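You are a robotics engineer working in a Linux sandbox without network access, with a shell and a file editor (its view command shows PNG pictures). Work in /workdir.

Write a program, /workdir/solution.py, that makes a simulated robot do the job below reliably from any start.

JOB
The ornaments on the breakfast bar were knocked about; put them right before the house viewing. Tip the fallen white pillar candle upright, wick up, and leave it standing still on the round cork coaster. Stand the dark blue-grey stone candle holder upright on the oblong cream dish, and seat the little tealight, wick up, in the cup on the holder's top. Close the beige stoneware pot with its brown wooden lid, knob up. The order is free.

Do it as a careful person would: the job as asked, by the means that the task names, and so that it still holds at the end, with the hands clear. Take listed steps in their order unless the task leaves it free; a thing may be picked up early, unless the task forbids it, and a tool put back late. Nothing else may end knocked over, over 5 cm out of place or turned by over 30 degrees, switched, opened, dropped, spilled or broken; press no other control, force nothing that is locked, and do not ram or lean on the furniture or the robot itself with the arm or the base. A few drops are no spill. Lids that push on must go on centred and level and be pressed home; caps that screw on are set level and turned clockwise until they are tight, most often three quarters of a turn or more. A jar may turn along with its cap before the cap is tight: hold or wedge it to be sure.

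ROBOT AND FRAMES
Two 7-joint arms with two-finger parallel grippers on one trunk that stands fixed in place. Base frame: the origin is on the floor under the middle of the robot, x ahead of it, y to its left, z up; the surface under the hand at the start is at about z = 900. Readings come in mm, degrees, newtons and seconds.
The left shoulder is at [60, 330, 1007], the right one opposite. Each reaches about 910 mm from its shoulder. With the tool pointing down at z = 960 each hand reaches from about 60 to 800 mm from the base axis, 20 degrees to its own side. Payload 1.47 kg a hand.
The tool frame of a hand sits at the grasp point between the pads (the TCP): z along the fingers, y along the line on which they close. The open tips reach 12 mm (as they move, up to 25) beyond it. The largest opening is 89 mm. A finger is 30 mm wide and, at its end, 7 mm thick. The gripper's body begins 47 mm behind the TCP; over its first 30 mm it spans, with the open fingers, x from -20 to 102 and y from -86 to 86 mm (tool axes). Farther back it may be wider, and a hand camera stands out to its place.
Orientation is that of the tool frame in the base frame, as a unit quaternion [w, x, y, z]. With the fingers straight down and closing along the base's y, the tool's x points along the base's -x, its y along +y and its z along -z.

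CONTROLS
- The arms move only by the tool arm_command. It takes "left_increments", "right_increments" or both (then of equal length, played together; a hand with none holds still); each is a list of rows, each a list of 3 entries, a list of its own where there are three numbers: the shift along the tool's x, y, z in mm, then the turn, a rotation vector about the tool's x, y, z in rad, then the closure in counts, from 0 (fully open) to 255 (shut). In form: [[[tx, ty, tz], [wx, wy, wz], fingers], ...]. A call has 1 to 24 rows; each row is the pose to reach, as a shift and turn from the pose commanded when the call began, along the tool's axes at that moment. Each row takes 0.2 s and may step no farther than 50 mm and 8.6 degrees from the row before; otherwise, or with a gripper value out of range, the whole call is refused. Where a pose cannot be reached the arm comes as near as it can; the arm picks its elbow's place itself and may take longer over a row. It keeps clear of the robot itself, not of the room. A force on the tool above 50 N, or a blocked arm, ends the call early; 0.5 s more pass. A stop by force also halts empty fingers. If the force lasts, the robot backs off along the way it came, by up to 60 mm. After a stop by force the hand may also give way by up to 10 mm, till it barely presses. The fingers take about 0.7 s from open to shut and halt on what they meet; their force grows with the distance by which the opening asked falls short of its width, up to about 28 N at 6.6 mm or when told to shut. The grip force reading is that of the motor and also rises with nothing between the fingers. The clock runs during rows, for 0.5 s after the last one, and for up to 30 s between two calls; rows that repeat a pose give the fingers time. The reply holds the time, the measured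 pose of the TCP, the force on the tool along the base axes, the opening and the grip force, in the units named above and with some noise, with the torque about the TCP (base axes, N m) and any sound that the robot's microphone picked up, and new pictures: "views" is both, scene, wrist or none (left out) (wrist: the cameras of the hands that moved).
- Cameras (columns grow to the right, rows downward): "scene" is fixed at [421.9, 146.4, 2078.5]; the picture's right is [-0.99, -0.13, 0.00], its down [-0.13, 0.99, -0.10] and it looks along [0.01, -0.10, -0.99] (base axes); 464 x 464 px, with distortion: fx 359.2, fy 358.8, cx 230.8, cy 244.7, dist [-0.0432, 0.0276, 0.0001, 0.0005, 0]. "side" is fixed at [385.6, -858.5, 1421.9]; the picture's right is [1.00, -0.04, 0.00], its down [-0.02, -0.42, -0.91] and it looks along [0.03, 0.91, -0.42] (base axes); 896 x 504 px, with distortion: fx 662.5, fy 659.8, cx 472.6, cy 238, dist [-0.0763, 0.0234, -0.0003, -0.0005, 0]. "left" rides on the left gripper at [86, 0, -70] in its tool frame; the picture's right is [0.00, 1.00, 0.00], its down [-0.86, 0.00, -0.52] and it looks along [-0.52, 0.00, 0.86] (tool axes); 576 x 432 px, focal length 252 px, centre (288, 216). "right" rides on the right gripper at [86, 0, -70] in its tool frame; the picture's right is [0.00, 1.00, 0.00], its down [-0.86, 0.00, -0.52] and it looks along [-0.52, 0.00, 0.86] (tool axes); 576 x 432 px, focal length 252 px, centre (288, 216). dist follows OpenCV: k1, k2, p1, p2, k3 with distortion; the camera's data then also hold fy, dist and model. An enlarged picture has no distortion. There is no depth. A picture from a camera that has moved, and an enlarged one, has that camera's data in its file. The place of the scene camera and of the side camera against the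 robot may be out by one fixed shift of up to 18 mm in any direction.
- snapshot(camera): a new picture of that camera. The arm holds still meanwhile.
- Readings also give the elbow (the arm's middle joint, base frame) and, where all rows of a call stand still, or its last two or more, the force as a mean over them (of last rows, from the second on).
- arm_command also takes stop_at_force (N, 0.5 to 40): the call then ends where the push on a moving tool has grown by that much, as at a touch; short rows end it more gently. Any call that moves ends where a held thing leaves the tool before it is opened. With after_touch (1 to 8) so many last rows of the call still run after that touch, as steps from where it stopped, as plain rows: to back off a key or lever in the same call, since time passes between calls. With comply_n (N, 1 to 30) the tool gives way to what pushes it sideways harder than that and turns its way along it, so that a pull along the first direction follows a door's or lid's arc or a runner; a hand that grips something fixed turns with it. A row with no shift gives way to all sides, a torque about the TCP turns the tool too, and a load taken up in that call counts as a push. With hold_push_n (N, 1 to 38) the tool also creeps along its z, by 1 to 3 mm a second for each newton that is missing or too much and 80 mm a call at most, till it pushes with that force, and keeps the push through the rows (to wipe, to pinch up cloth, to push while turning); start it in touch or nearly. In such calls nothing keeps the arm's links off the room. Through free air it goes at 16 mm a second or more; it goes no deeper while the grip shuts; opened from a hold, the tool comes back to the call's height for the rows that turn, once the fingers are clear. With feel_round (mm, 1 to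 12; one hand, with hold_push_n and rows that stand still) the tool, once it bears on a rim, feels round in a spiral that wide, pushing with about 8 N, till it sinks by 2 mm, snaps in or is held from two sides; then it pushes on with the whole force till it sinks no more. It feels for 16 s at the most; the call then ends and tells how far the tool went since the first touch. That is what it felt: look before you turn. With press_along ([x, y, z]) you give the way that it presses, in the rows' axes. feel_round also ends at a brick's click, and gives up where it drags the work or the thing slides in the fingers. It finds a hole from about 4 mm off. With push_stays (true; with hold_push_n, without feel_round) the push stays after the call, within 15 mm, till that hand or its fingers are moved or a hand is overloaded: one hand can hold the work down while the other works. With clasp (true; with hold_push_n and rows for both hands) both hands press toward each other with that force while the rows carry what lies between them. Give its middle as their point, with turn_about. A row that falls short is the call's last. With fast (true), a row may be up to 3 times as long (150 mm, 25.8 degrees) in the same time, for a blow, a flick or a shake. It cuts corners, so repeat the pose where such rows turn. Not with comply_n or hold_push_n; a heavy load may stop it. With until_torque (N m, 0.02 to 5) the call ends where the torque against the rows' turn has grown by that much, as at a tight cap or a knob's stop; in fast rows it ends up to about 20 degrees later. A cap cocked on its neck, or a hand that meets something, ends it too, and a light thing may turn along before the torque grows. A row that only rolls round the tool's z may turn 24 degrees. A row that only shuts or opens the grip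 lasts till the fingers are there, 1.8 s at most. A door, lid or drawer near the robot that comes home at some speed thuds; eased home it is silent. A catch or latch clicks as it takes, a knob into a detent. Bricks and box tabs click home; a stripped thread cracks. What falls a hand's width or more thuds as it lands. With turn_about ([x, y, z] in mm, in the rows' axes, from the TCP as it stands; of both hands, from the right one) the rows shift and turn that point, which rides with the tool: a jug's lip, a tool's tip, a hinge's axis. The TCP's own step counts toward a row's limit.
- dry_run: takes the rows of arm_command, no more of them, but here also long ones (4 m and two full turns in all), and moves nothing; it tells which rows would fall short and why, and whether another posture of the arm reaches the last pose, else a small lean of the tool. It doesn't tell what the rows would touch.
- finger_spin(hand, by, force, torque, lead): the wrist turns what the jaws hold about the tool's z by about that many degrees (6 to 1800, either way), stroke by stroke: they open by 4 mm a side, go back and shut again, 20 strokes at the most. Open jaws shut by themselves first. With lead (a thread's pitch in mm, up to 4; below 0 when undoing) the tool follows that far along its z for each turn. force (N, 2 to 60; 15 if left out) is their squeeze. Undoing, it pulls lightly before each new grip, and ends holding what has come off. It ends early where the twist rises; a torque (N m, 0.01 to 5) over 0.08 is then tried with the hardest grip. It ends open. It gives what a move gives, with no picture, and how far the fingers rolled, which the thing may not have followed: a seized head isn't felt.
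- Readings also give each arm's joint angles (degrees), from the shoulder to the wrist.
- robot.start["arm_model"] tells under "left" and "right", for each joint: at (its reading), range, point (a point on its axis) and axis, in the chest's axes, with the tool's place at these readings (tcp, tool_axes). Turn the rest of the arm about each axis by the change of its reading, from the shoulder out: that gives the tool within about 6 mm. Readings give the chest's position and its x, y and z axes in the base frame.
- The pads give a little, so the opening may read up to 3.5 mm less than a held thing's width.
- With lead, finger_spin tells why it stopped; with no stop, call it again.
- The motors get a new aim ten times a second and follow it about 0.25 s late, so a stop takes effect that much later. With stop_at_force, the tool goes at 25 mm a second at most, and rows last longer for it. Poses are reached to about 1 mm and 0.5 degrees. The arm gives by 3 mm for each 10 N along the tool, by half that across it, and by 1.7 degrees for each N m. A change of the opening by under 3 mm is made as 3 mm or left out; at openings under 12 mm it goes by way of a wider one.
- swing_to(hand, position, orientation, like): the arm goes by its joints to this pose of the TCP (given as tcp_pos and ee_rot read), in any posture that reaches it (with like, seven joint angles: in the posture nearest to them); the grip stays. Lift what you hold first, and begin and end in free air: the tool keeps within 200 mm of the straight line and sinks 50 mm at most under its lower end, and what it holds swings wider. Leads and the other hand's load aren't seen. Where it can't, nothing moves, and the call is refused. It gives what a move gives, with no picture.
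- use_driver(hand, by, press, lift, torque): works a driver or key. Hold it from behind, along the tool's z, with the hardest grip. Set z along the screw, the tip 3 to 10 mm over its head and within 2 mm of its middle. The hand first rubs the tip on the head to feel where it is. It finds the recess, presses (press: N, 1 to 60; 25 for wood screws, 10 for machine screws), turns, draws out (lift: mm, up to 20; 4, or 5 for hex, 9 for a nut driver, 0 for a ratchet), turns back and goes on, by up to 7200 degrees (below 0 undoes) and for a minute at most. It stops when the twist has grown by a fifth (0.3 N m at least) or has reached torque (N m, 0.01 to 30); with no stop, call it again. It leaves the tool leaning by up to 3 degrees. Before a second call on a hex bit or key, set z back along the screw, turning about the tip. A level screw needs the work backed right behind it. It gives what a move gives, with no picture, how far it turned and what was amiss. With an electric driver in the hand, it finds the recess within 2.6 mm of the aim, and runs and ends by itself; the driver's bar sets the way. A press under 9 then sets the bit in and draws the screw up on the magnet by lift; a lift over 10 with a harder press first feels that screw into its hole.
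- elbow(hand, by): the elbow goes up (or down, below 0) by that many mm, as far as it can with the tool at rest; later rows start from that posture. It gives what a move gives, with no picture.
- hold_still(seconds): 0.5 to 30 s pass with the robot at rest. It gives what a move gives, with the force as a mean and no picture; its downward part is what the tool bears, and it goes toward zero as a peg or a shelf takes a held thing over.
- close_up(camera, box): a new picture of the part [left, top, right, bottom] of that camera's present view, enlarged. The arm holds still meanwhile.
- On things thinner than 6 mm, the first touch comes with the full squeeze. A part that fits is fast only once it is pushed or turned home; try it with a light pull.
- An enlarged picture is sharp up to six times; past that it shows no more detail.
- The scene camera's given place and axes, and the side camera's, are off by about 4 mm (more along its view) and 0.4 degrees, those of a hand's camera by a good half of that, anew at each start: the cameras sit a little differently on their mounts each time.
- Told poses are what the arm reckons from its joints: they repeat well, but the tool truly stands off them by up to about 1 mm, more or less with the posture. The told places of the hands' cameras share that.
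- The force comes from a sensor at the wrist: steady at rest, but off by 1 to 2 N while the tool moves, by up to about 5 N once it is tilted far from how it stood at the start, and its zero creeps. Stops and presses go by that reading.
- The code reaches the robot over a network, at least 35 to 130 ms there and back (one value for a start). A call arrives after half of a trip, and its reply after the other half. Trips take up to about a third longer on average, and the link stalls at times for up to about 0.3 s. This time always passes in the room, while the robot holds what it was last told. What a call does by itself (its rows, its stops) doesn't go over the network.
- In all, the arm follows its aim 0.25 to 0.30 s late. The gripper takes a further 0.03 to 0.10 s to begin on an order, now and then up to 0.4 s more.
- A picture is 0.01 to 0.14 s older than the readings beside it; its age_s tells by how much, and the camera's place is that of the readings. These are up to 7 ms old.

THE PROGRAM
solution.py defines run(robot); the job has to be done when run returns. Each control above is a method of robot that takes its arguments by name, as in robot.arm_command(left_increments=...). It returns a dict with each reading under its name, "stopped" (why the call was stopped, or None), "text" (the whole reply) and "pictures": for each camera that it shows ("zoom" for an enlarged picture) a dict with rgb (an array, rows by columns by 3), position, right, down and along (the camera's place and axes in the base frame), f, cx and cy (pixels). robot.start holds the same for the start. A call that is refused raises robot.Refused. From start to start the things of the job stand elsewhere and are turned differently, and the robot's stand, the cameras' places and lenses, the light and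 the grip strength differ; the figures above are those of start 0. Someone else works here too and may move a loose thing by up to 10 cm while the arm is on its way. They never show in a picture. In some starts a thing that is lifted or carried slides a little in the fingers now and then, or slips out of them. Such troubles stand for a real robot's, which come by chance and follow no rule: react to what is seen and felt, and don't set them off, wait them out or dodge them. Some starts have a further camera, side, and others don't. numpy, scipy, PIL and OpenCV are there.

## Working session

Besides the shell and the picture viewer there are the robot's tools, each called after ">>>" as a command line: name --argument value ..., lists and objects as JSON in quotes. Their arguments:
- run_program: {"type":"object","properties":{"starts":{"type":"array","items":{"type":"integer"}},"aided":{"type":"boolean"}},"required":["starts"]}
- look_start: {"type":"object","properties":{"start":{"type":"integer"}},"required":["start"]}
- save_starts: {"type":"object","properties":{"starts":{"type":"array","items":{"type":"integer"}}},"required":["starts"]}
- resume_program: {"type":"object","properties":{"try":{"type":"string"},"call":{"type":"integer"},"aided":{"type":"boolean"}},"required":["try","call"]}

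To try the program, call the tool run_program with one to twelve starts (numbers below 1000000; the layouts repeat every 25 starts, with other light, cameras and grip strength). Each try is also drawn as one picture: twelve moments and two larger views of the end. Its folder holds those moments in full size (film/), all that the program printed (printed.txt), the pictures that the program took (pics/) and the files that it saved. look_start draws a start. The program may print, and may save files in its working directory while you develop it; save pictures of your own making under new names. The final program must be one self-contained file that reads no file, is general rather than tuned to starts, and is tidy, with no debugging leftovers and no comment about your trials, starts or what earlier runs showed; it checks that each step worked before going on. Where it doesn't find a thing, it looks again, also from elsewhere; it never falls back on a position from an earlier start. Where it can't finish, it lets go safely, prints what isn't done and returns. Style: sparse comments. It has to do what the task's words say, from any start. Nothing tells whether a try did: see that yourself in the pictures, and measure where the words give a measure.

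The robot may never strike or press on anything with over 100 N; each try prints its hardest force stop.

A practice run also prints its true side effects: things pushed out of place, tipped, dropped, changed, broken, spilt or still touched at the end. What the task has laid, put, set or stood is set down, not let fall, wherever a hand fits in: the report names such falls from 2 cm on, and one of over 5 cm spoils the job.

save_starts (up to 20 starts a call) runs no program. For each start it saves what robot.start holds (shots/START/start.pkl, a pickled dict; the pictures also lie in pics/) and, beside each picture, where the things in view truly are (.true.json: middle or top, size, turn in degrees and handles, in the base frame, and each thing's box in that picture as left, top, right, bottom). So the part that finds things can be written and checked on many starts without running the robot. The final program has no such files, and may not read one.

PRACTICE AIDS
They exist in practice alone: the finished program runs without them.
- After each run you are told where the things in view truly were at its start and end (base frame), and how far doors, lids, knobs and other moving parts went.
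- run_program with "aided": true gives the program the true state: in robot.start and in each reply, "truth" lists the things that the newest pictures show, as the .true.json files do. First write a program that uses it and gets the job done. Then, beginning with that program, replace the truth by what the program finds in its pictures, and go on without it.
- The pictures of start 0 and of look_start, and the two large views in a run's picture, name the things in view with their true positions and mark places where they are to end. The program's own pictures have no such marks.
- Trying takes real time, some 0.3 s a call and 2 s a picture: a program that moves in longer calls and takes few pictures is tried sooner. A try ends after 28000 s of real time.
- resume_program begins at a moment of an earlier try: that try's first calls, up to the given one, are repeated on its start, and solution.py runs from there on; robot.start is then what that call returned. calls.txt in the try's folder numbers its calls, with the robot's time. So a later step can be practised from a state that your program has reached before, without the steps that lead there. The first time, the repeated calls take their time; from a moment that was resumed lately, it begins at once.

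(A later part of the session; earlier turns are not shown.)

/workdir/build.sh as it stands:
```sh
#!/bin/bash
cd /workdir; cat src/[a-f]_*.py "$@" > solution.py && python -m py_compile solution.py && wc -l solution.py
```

```bash
cd /workdir; ./build.sh; awk 'length>120' solution.py; cp solution.py old/final_c.py; (setsid nohup bash -c 'for i in $(seq 1 900); do free -m | awk "/Mem/{print \$3, \$7}"; sleep 2; done' > /tmp/mem.log 2>&1 &)
```

```text
1400 solution.py
```

>>> run_program --starts '[124,125,126,127,128,129,130,131,132,133,134,135]' --aided false

```text
start 124: the program ran to its end; ended at 298 s after 154 calls; force stops 0; side effects: none; picture: runs/034_start124/film.png
truly, at the start (base frame, mm): pillar candle middle [556.0, -45.0, 934.0], turned -2.0 degrees; coaster middle [505.0, 474.0, 903.0], turned -45.0 degrees; stone candle holder middle [684.0, -422.0, 962.0], turned -68.0 degrees; butter dish middle [380.0, -186.0, 908.0], turned 149.0 degrees; tealight middle [610.0, -49.0, 908.0], turned 19.0 degrees; candle holder cup top [684.0, -422.0, 1007.0], turned -90.0 degrees; wooden lid middle [550.0, -185.0, 916.0], turned -89.0 degrees; stoneware pot middle [412.0, 36.0, 937.0], turned -79.0 degrees
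truly, at the end (base frame, mm): pillar candle middle [505.0, 474.0, 965.0], turned -82.0 degrees; coaster middle [505.0, 473.0, 903.0], turned -45.0 degrees; stone candle holder middle [380.0, -185.0, 968.0], turned 3.0 degrees; butter dish middle [380.0, -186.0, 908.0], turned 149.0 degrees; tealight middle [380.0, -185.0, 1022.0], turned 18.0 degrees; candle holder cup top [380.0, -185.0, 1013.0], turned -19.0 degrees; wooden lid middle [412.0, 37.0, 986.0], turned -89.0 degrees; stoneware pot middle [412.0, 36.0, 937.0], turned -79.0 degrees; leaf bunch middle [750.0, -470.0, 1092.0], turned -90.0 degrees; sugar bowl lid middle [680.0, 520.0, 976.0], turned -90.0 degrees; teaspoon middle [615.0, 410.0, 907.0], turned -82.0 degrees
truly, parts that move: kettle switch turns from 0 (shut) to 14 (open) degrees: 0 at the start, 0 to 0 on the way, 0 at the end
All is in place.

start 125: the program ran to its end; ended at 313 s after 148 calls; force stops 0; side effects: none; picture: runs/034_start125/film.png
truly, at the start (base frame, mm): pillar candle middle [556.0, 56.0, 934.0], turned -2.0 degrees; coaster middle [458.0, 213.0, 903.0], turned 170.0 degrees; stone candle holder middle [684.0, -322.0, 962.0], turned -68.0 degrees; butter dish middle [307.0, -149.0, 908.0], turned 74.0 degrees; tealight middle [346.0, 290.0, 908.0], turned -75.0 degrees; candle holder cup top [684.0, -322.0, 1007.0], turned -90.0 degrees; wooden lid middle [550.0, -85.0, 916.0], turned -89.0 degrees; stoneware pot middle [441.0, 467.0, 937.0], turned -152.0 degrees
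truly, at the end (base frame, mm): pillar candle middle [459.0, 214.0, 965.0], turned -82.0 degrees; coaster middle [458.0, 212.0, 903.0], turned 170.0 degrees; stone candle holder middle [307.0, -149.0, 968.0], turned -82.0 degrees; butter dish middle [307.0, -149.0, 908.0], turned 74.0 degrees; tealight middle [307.0, -148.0, 1022.0], turned -75.0 degrees; candle holder cup top [307.0, -149.0, 1013.0], turned -104.0 degrees; wooden lid middle [442.0, 468.0, 986.0], turned -89.0 degrees; stoneware pot middle [441.0, 467.0, 937.0], turned -152.0 degrees; leaf bunch middle [750.0, -370.0, 1092.0], turned -90.0 degrees; teaspoon middle [615.0, 510.0, 907.0], turned -82.0 degrees
All is in place.

start 126: the program ran to its end; ended at 536 s after 225 calls; force stops 0; side effects: none; picture: runs/034_start126/film.png
truly, at the start (base frame, mm): pillar candle middle [607.0, -1.0, 934.0], turned 0.0 degrees; coaster middle [516.0, 287.0, 903.0], turned -167.0 degrees; stone candle holder middle [684.0, -372.0, 962.0], turned -68.0 degrees; butter dish middle [357.0, -94.0, 908.0], turned 53.0 degrees; tealight middle [446.0, 24.0, 908.0], turned -145.0 degrees; candle holder cup top [684.0, -372.0, 1007.0], turned -90.0 degrees; wooden lid middle [550.0, -135.0, 916.0], turned -89.0 degrees; stoneware pot middle [315.0, 427.0, 937.0], turned 35.0 degrees
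truly, at the end (base frame, mm): pillar candle middle [516.0, 287.0, 965.0], turned 36.0 degrees; coaster middle [516.0, 286.0, 903.0], turned -168.0 degrees; stone candle holder middle [355.0, -91.0, 968.0], turned -93.0 degrees; butter dish middle [357.0, -94.0, 908.0], turned 53.0 degrees; tealight middle [353.0, -92.0, 1022.0], turned -149.0 degrees; candle holder cup top [355.0, -91.0, 1013.0], turned -115.0 degrees; wooden lid middle [315.0, 428.0, 986.0], turned -109.0 degrees; stoneware pot middle [315.0, 427.0, 937.0], turned 35.0 degrees; leaf bunch middle [750.0, -420.0, 1092.0], turned -90.0 degrees; teaspoon middle [615.0, 460.0, 907.0], turned -82.0 degrees
Setback: the candle is not where it was seen
Setback: stopped in row 6 (right hand): the held thing left the tool
All is in place.

start 127: the program ran to its end; ended at 307 s after 147 calls; force stops 0; side effects: none; picture: runs/034_start127/film.png
truly, at the start (base frame, mm): pillar candle middle [606.0, 5.0, 934.0], turned -2.0 degrees; coaster middle [536.0, 274.0, 903.0], turned -134.0 degrees; stone candle holder middle [734.0, -372.0, 962.0], turned -68.0 degrees; butter dish middle [474.0, -104.0, 908.0], turned -91.0 degrees; tealight middle [708.0, -18.0, 908.0], turned -140.0 degrees; candle holder cup top [734.0, -372.0, 1007.0], turned -90.0 degrees; wooden lid middle [600.0, -135.0, 916.0], turned -89.0 degrees; stoneware pot middle [386.0, 224.0, 937.0], turned 97.0 degrees
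truly, at the end (base frame, mm): pillar candle middle [537.0, 273.0, 965.0], turned -82.0 degrees; coaster middle [536.0, 273.0, 903.0], turned -134.0 degrees; stone candle holder middle [474.0, -103.0, 968.0], turned -3.0 degrees; butter dish middle [474.0, -104.0, 908.0], turned -91.0 degrees; tealight middle [476.0, -103.0, 1022.0], turned -141.0 degrees; candle holder cup top [474.0, -103.0, 1013.0], turned -25.0 degrees; wooden lid middle [386.0, 224.0, 986.0], turned -90.0 degrees; stoneware pot middle [386.0, 224.0, 937.0], turned 97.0 degrees; leaf bunch middle [800.0, -420.0, 1092.0], turned -90.0 degrees
All is in place.

start 128: the program ran to its end; ended at 318 s after 153 calls; force stops 0; side effects: none; picture: runs/034_start128/film.png
truly, at the start (base frame, mm): pillar candle middle [556.0, -10.0, 948.0], turned -49.0 degrees; coaster middle [471.0, 261.0, 903.0], turned -7.0 degrees; stone candle holder middle [684.0, -372.0, 962.0], turned -68.0 degrees; butter dish middle [500.0, 88.0, 908.0], turned 100.0 degrees; tealight middle [397.0, 362.0, 908.0], turned -39.0 degrees; candle holder cup top [684.0, -372.0, 1007.0], turned -90.0 degrees; wooden lid middle [550.0, -135.0, 916.0], turned -89.0 degrees; stoneware pot middle [283.0, 449.0, 937.0], turned 28.0 degrees
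truly, at the end (base frame, mm): pillar candle middle [471.0, 261.0, 965.0], turned -74.0 degrees; coaster middle [471.0, 260.0, 903.0], turned -7.0 degrees; stone candle holder middle [499.0, 87.0, 968.0], turned -28.0 degrees; butter dish middle [500.0, 88.0, 908.0], turned 100.0 degrees; tealight middle [499.0, 88.0, 1022.0], turned -40.0 degrees; candle holder cup top [499.0, 87.0, 1013.0], turned -50.0 degrees; wooden lid middle [282.0, 449.0, 986.0], turned -109.0 degrees; stoneware pot middle [283.0, 449.0, 937.0], turned 28.0 degrees; leaf bunch middle [750.0, -420.0, 1092.0], turned -90.0 degrees; teaspoon middle [615.0, 460.0, 907.0], turned -82.0 degrees
All is in place.

start 129: the program ran to its end; ended at 393 s after 178 calls; force stops 0; side effects: none; picture: runs/034_start129/film.png
truly, at the start (base frame, mm): pillar candle middle [556.0, -45.0, 934.0], turned -2.0 degrees; coaster middle [655.0, 47.0, 903.0], turned -107.0 degrees; stone candle holder middle [684.0, -422.0, 962.0], turned -68.0 degrees; butter dish middle [333.0, -131.0, 908.0], turned 8.0 degrees; tealight middle [448.0, 32.0, 908.0], turned -113.0 degrees; candle holder cup top [684.0, -422.0, 1007.0], turned -90.0 degrees; wooden lid middle [550.0, -185.0, 916.0], turned -89.0 degrees; stoneware pot middle [498.0, 287.0, 937.0], turned -12.0 degrees
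truly, at the end (base frame, mm): pillar candle middle [655.0, 46.0, 965.0], turned -133.0 degrees; coaster middle [654.0, 46.0, 903.0], turned -107.0 degrees; stone candle holder middle [333.0, -129.0, 968.0], turned 5.0 degrees; butter dish middle [333.0, -131.0, 908.0], turned 8.0 degrees; tealight middle [332.0, -128.0, 1022.0], turned -111.0 degrees; candle holder cup top [333.0, -129.0, 1013.0], turned -17.0 degrees; wooden lid middle [498.0, 287.0, 986.0], turned -90.0 degrees; stoneware pot middle [498.0, 287.0, 937.0], turned -12.0 degrees; leaf bunch middle [750.0, -470.0, 1092.0], turned -90.0 degrees; sugar bowl lid middle [680.0, 520.0, 976.0], turned -90.0 degrees; teaspoon middle [615.0, 410.0, 907.0], turned -82.0 degrees
truly, parts that move: kettle switch turns from 0 (shut) to 14 (open) degrees: 0 at the start, 0 to 0 on the way, 0 at the end
Setback: stopped in row 6 (left hand): the held thing left the tool
All is in place.

start 130: the program ran to its end; ended at 400 s after 179 calls; force stops 0; side effects: none; picture: runs/034_start130/film.png
truly, at the start (base frame, mm): pillar candle middle [556.0, 55.0, 934.0], turned -2.0 degrees; coaster middle [677.0, 177.0, 903.0], turned -172.0 degrees; stone candle holder middle [684.0, -322.0, 962.0], turned -68.0 degrees; butter dish middle [348.0, -172.0, 908.0], turned 103.0 degrees; tealight middle [470.0, 348.0, 908.0], turned 17.0 degrees; candle holder cup top [684.0, -322.0, 1007.0], turned -90.0 degrees; wooden lid middle [550.0, -85.0, 916.0], turned -89.0 degrees; stoneware pot middle [425.0, 212.0, 937.0], turned 144.0 degrees; leaf bunch middle [750.0, -370.0, 1092.0], turned -90.0 degrees
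truly, at the end (base frame, mm): pillar candle middle [677.0, 176.0, 965.0], turned -118.0 degrees; coaster middle [677.0, 176.0, 903.0], turned -172.0 degrees; stone candle holder middle [350.0, -169.0, 968.0], turned -76.0 degrees; butter dish middle [348.0, -172.0, 908.0], turned 103.0 degrees; tealight middle [349.0, -170.0, 1022.0], turned 15.0 degrees; candle holder cup top [350.0, -169.0, 1013.0], turned -98.0 degrees; wooden lid middle [425.0, 212.0, 986.0], turned -88.0 degrees; stoneware pot middle [425.0, 212.0, 937.0], turned 144.0 degrees; leaf bunch middle [750.0, -370.0, 1092.0], turned -90.0 degrees; teaspoon middle [615.0, 510.0, 907.0], turned -82.0 degrees
Setback: the holder is not where it was seen
All is in place.

start 131: the program ran to its end; ended at 462 s after 204 calls; force stops 0; side effects: none; picture: runs/034_start131/film.png
truly, at the start (base frame, mm): pillar candle middle [620.0, -8.0, 934.0], turned -1.0 degrees; coaster middle [633.0, 216.0, 903.0], turned -167.0 degrees; stone candle holder middle [734.0, -372.0, 962.0], turned -68.0 degrees; butter dish middle [380.0, 103.0, 908.0], turned -55.0 degrees; tealight middle [741.0, 143.0, 908.0], turned -24.0 degrees; candle holder cup top [734.0, -372.0, 1007.0], turned -90.0 degrees; wooden lid middle [600.0, -135.0, 916.0], turned -89.0 degrees; stoneware pot middle [550.0, 86.0, 937.0], turned -23.0 degrees
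truly, at the end (base frame, mm): pillar candle middle [633.0, 216.0, 965.0], turned -139.0 degrees; coaster middle [634.0, 216.0, 903.0], turned -167.0 degrees; stone candle holder middle [381.0, 106.0, 968.0], turned -22.0 degrees; butter dish middle [380.0, 103.0, 908.0], turned -55.0 degrees; tealight middle [381.0, 105.0, 1022.0], turned -27.0 degrees; candle holder cup top [381.0, 106.0, 1013.0], turned -44.0 degrees; wooden lid middle [550.0, 85.0, 986.0], turned -90.0 degrees; stoneware pot middle [550.0, 86.0, 937.0], turned -23.0 degrees; leaf bunch middle [800.0, -420.0, 1092.0], turned -90.0 degrees
Setback: the holder is not where it was seen
All is in place.

start 132: the program ran to its end; ended at 404 s after 184 calls; force stops 0; side effects: none; picture: runs/034_start132/film.png
truly, at the start (base frame, mm): pillar candle middle [604.0, -45.0, 934.0], turned -2.0 degrees; coaster middle [518.0, 443.0, 903.0], turned -68.0 degrees; stone candle holder middle [734.0, -422.0, 962.0], turned -68.0 degrees; butter dish middle [410.0, -294.0, 908.0], turned -108.0 degrees; tealight middle [557.0, 9.0, 908.0], turned 36.0 degrees; candle holder cup top [734.0, -422.0, 1007.0], turned -90.0 degrees; wooden lid middle [600.0, -185.0, 916.0], turned -89.0 degrees; stoneware pot middle [448.0, 133.0, 937.0], turned -48.0 degrees
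truly, at the end (base frame, mm): pillar candle middle [518.0, 443.0, 965.0], turned -110.0 degrees; coaster middle [518.0, 444.0, 903.0], turned -68.0 degrees; stone candle holder middle [409.0, -294.0, 968.0], turned -7.0 degrees; butter dish middle [410.0, -294.0, 908.0], turned -108.0 degrees; tealight middle [410.0, -294.0, 1022.0], turned 35.0 degrees; candle holder cup top [409.0, -294.0, 1013.0], turned -29.0 degrees; wooden lid middle [448.0, 133.0, 986.0], turned -90.0 degrees; stoneware pot middle [448.0, 133.0, 937.0], turned -48.0 degrees; leaf bunch middle [800.0, -470.0, 1092.0], turned -90.0 degrees
truly, parts that move: kettle switch turns from 0 (shut) to 14 (open) degrees: 0 at the start, 0 to 0 on the way, 0 at the end
Setback: the candle is not where it was seen
All is in place.

start 133: the program ran to its end; ended at 319 s after 162 calls; force stops 0; side effects: none; picture: runs/034_start133/film.png
truly, at the start (base frame, mm): pillar candle middle [556.0, 5.0, 934.0], turned -2.0 degrees; coaster middle [535.0, 304.0, 903.0], turned -42.0 degrees; stone candle holder middle [684.0, -372.0, 962.0], turned -68.0 degrees; butter dish middle [305.0, -129.0, 908.0], turned 179.0 degrees; tealight middle [663.0, 122.0, 908.0], turned -67.0 degrees; candle holder cup top [684.0, -372.0, 1007.0], turned -90.0 degrees; wooden lid middle [550.0, -135.0, 916.0], turned -89.0 degrees; stoneware pot middle [429.0, 172.0, 937.0], turned 167.0 degrees
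truly, at the end (base frame, mm): pillar candle middle [536.0, 304.0, 965.0], turned -82.0 degrees; coaster middle [535.0, 303.0, 903.0], turned -42.0 degrees; stone candle holder middle [306.0, -129.0, 968.0], turned 33.0 degrees; butter dish middle [305.0, -129.0, 908.0], turned 179.0 degrees; tealight middle [306.0, -128.0, 1022.0], turned -70.0 degrees; candle holder cup top [306.0, -129.0, 1013.0], turned 11.0 degrees; wooden lid middle [430.0, 172.0, 986.0], turned -69.0 degrees; stoneware pot middle [429.0, 172.0, 937.0], turned 167.0 degrees; leaf bunch middle [750.0, -420.0, 1092.0], turned -90.0 degrees; teaspoon middle [615.0, 460.0, 907.0], turned -82.0 degrees
All is in place.

start 134: the program ran to its end; ended at 305 s after 146 calls; force stops 0; side effects: none; picture: runs/034_start134/film.png
truly, at the start (base frame, mm): pillar candle middle [556.0, 55.0, 934.0], turned -2.0 degrees; coaster middle [447.0, 213.0, 903.0], turned -165.0 degrees; stone candle holder middle [684.0, -322.0, 962.0], turned -68.0 degrees; butter dish middle [338.0, -135.0, 908.0], turned -147.0 degrees; tealight middle [612.0, 216.0, 908.0], turned -36.0 degrees; candle holder cup top [684.0, -322.0, 1007.0], turned -90.0 degrees; wooden lid middle [550.0, -85.0, 916.0], turned -89.0 degrees; stoneware pot middle [433.0, 403.0, 937.0], turned 102.0 degrees; leaf bunch middle [750.0, -370.0, 1092.0], turned -90.0 degrees
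truly, at the end (base frame, mm): pillar candle middle [447.0, 214.0, 965.0], turned -82.0 degrees; coaster middle [447.0, 212.0, 903.0], turned -165.0 degrees; stone candle holder middle [339.0, -137.0, 968.0], turned 38.0 degrees; butter dish middle [338.0, -135.0, 908.0], turned -147.0 degrees; tealight middle [339.0, -136.0, 1022.0], turned -36.0 degrees; candle holder cup top [339.0, -137.0, 1013.0], turned 16.0 degrees; wooden lid middle [433.0, 403.0, 986.0], turned -90.0 degrees; stoneware pot middle [433.0, 403.0, 937.0], turned 102.0 degrees; leaf bunch middle [750.0, -370.0, 1092.0], turned -90.0 degrees; teaspoon middle [615.0, 510.0, 907.0], turned -82.0 degrees
All is in place.

start 135: the program ran to its end; ended at 403 s after 180 calls; force stops 0; side effects: none; picture: runs/034_start135/film.png
truly, at the start (base frame, mm): pillar candle middle [556.0, 5.0, 934.0], turned -2.0 degrees; coaster middle [517.0, 287.0, 903.0], turned 173.0 degrees; stone candle holder middle [684.0, -372.0, 962.0], turned -68.0 degrees; butter dish middle [378.0, -73.0, 908.0], turned 90.0 degrees; tealight middle [761.0, 77.0, 908.0], turned 25.0 degrees; candle holder cup top [684.0, -372.0, 1007.0], turned -90.0 degrees; wooden lid middle [550.0, -135.0, 916.0], turned -89.0 degrees; stoneware pot middle [404.0, 369.0, 937.0], turned 179.0 degrees
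truly, at the end (base frame, mm): pillar candle middle [517.0, 287.0, 965.0], turned -82.0 degrees; coaster middle [517.0, 287.0, 903.0], turned 173.0 degrees; stone candle holder middle [379.0, -74.0, 968.0], turned 28.0 degrees; butter dish middle [378.0, -73.0, 908.0], turned 90.0 degrees; tealight middle [379.0, -73.0, 1022.0], turned 11.0 degrees; candle holder cup top [379.0, -74.0, 1013.0], turned 6.0 degrees; wooden lid middle [404.0, 369.0, 986.0], turned -89.0 degrees; stoneware pot middle [404.0, 369.0, 937.0], turned 179.0 degrees; leaf bunch middle [750.0, -420.0, 1092.0], turned -90.0 degrees; teaspoon middle [615.0, 460.0, 907.0], turned -82.0 degrees
Setback: the lid is not where it was seen
All is in place.
```

View /workdir/pics/wicks034.png

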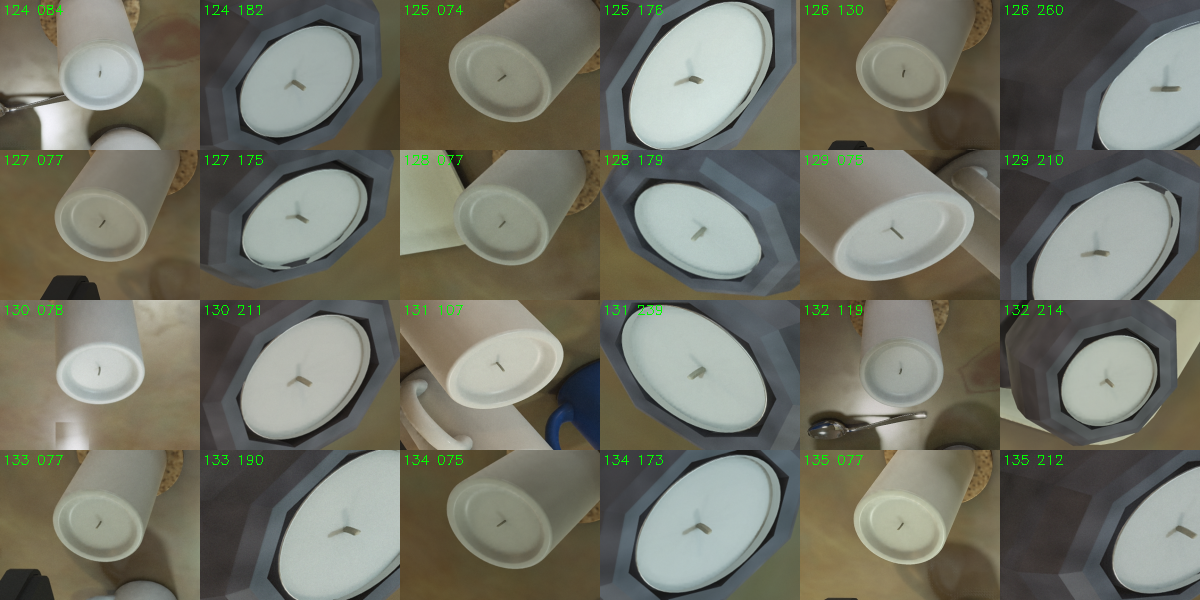

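View /workdir/runs/034_start129/film.png

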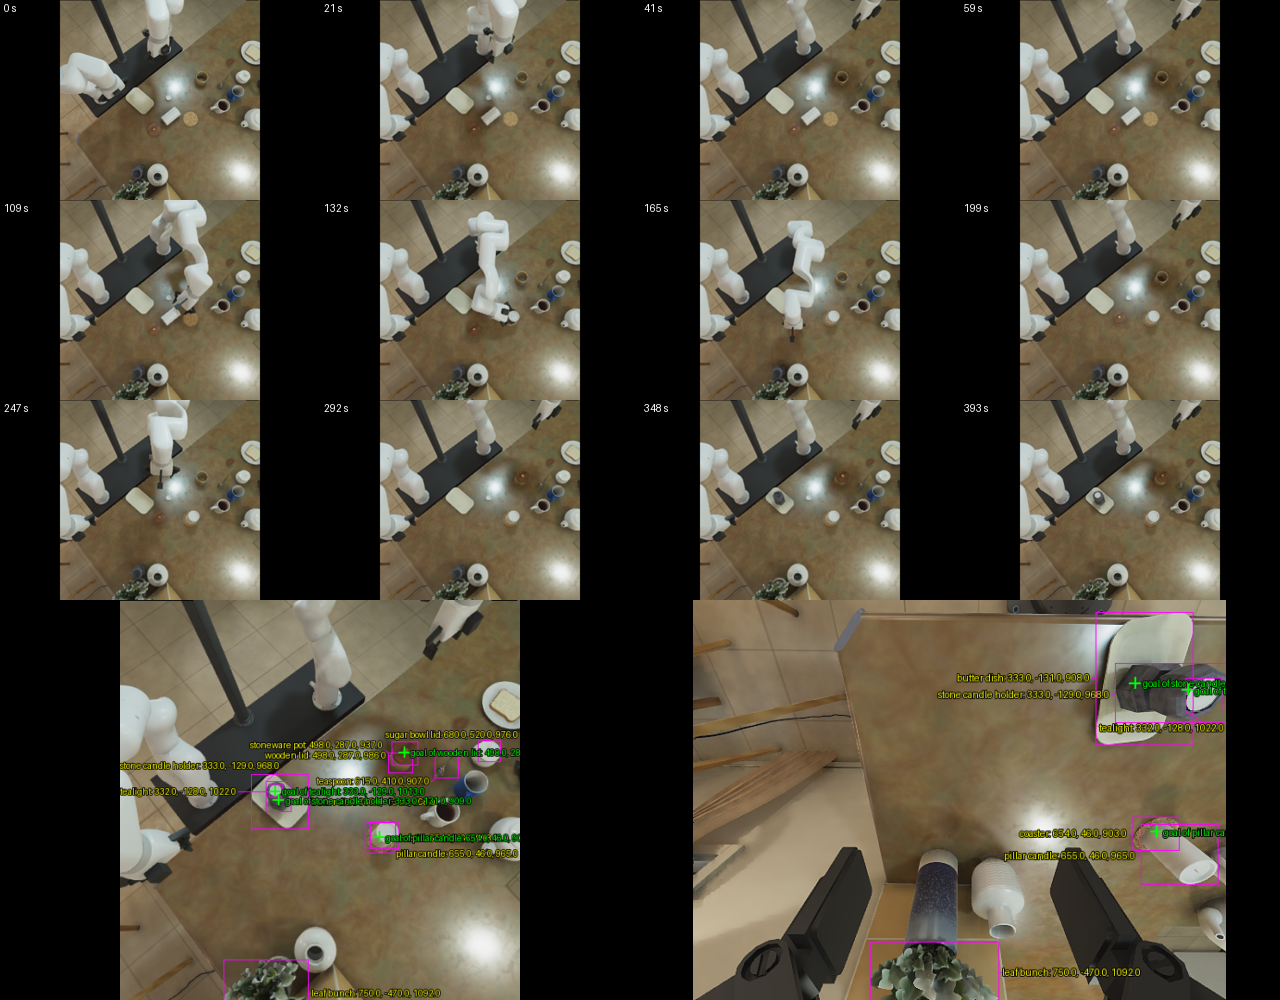

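View /workdir/runs/034_start126/film.png

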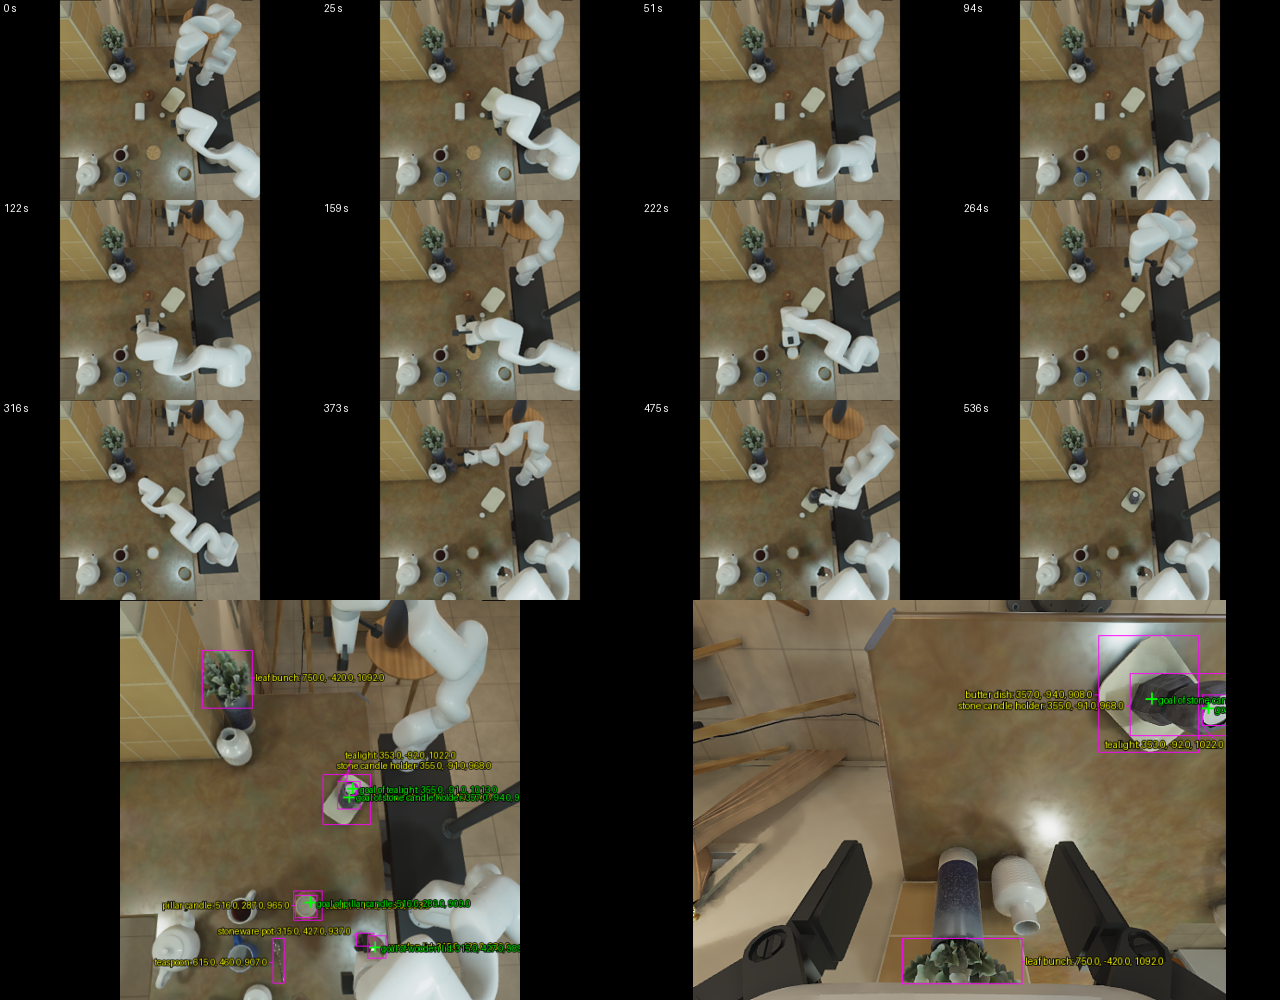

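View /workdir/runs/034_start131/film.png

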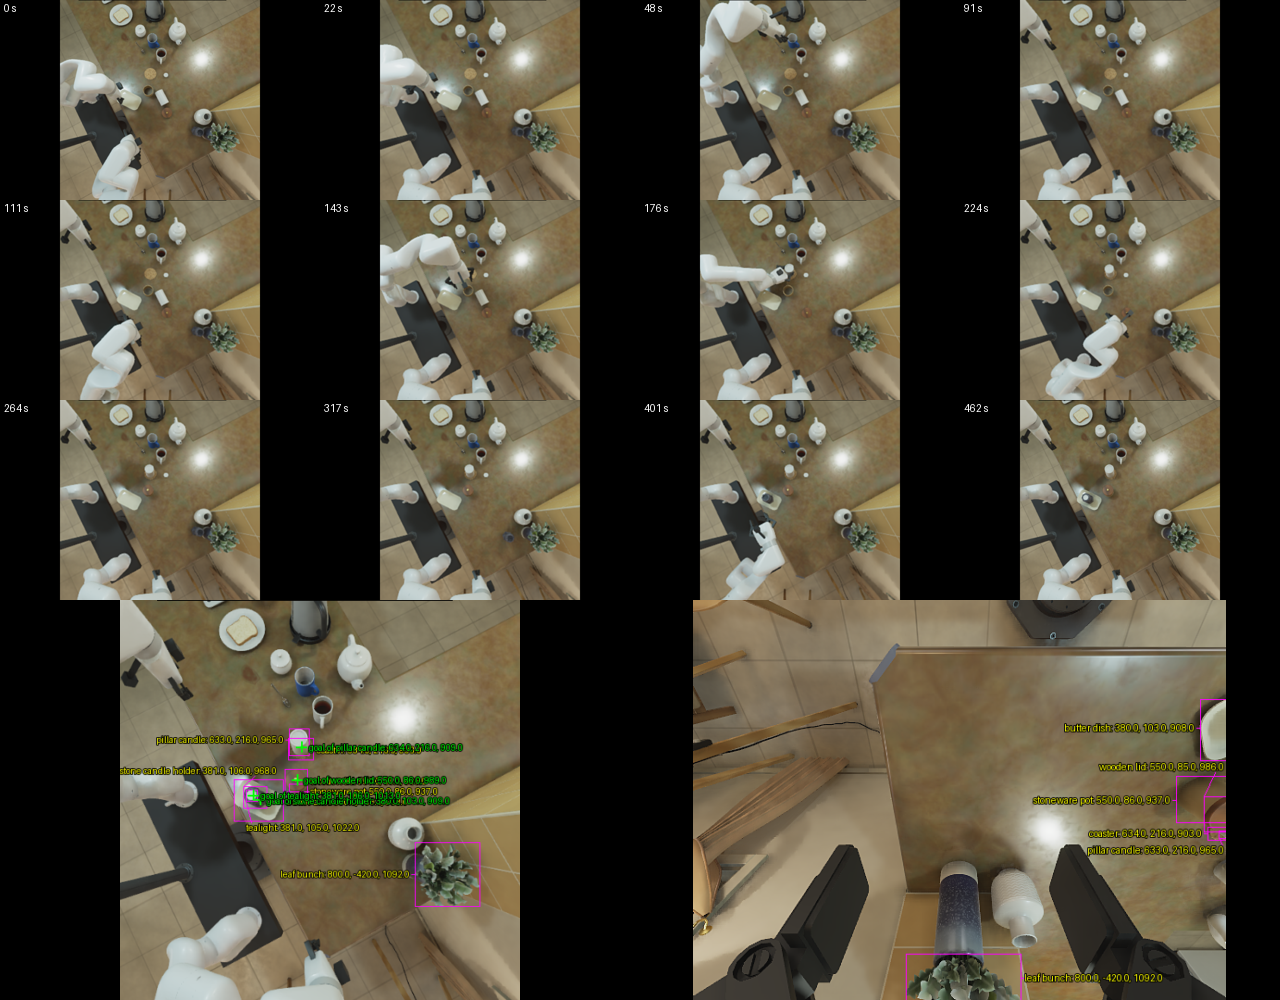

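```bash
cd /workdir; awk '{printf "%s:%s:%s ", $1,$2,substr($4,1,3)}' runs/034_start131/calls.txt; echo; cmp solution.py runs/034_start131/solution.py && echo same
```

```text
1:0.1:sna 2:1.9:arm 3:8.3:swi 4:8.4:sna 5:8.7:sna 6:15.1:swi 7:15.1:sna 8:15.5:sna 9:15.6:sna 10:22.2:swi 11:22.3:sna 12:28.9:swi 13:35.5:swi 14:35.5:sna 15:42.2:swi 16:45.6:swi 17:45.6:sna 18:47.5:swi 19:47.6:sna 20:51.4:swi 21:54.6:swi 22:54.6:sna 23:56.7:swi 24:56.7:sna 25:60.5:swi 26:90.5:sna 27:90.7:sna 28:90.8:clo 29:97.4:swi 30:97.5:sna 31:104.1:swi 32:110.7:swi 33:110.7:sna 34:117.4:swi 35:120.6:swi 36:120.7:sna 37:120.7:clo 38:122.7:swi 39:122.7:sna 40:122.8:clo 41:126.6:swi 42:129.8:swi 43:129.9:sna 44:130.0:clo 45:131.9:swi 46:132.0:sna 47:132.1:clo 48:135.8:swi 49:143.1:swi 50:144.2:arm 51:154.8:arm 52:154.9:sna 53:158.5:arm 54:158.6:sna 55:160.2:arm 56:162.4:arm 57:162.5:sna 58:165.8:arm 59:165.8:sna 60:169.3:arm 61:169.4:sna 62:171.4:arm 63:174.0:arm 64:174.0:sna 65:175.9:arm 66:178.3:arm 67:178.3:sna 68:180.4:arm 69:182.2:arm 70:182.2:sna 71:184.9:arm 72:186.0:arm 73:192.0:swi 74:192.0:sna 75:192.1:sna 76:192.6:sna 77:192.7:sna 78:199.3:swi 79:199.3:sna 80:199.4:clo 81:206.1:swi 82:212.8:swi 83:212.9:sna 84:213.0:clo 85:219.6:swi 86:224.5:swi 87:226.1:arm 88:236.3:arm 89:236.4:sna 90:240.1:arm 91:240.1:sna 92:241.8:arm 93:243.1:arm 94:243.2:sna 95:245.5:arm 96:245.6:sna 97:247.4:arm 98:247.4:sna 99:248.8:arm 100:250.0:arm 101:250.1:sna 102:251.3:arm 103:253.7:arm 104:253.7:sna 105:255.2:arm 106:257.0:arm 107:257.0:sna 108:259.3:arm 109:260.9:arm 110:264.1:swi 111:264.2:sna 112:264.2:sna 113:268.2:swi 114:269.6:arm 115:279.4:arm 116:279.4:sna 117:280.7:arm 118:282.4:arm 119:285.0:arm 120:286.4:arm 121:289.8:swi 122:289.8:sna 123:289.9:sna 124:296.8:swi 125:296.9:sna 126:303.5:swi 127:310.1:swi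 128:310.1:sna 129:316.7:swi 130:320.1:swi 131:320.1:sna 132:322.1:swi 133:322.1:sna 134:325.9:swi 135:329.1:swi 136:329.1:sna 137:331.1:swi 138:331.1:sna 139:334.9:swi 140:349.5:swi 141:350.9:arm 142:360.7:arm 143:360.8:sna 144:364.4:arm 145:364.4:sna 146:366.0:arm 147:368.2:arm 148:368.3:sna 149:371.1:arm 150:371.1:sna 151:374.0:arm 152:374.1:sna 153:376.9:arm 154:376.9:sna 155:379.7:arm 156:379.7:sna 157:382.6:arm 158:382.7:sna 159:385.4:arm 160:385.5:sna 161:387.7:arm 162:389.2:arm 163:389.2:sna 164:391.5:arm 165:393.7:arm 166:393.8:sna 167:396.2:arm 168:398.0:arm 169:398.1:sna 170:400.7:arm 171:402.1:arm 172:407.6:swi 173:407.6:sna 174:407.8:sna 175:415.2:swi 176:416.6:arm 177:428.9:arm 178:429.0:sna 179:432.6:arm 180:432.7:sna 181:434.1:arm 182:435.9:arm 183:435.9:sna 184:439.5:arm 185:439.5:sna 186:441.7:arm 187:441.7:sna 188:443.0:arm 189:444.4:arm 190:444.4:sna 191:445.7:arm 192:447.9:arm 193:447.9:sna 194:449.4:arm 195:451.1:arm 196:451.2:sna 197:453.1:arm 198:454.6:arm 199:460.8:swi 200:460.9:sna 201:461.0:sna 202:461.4:sna 203:461.5:clo 204:461.6:sna 
same
```

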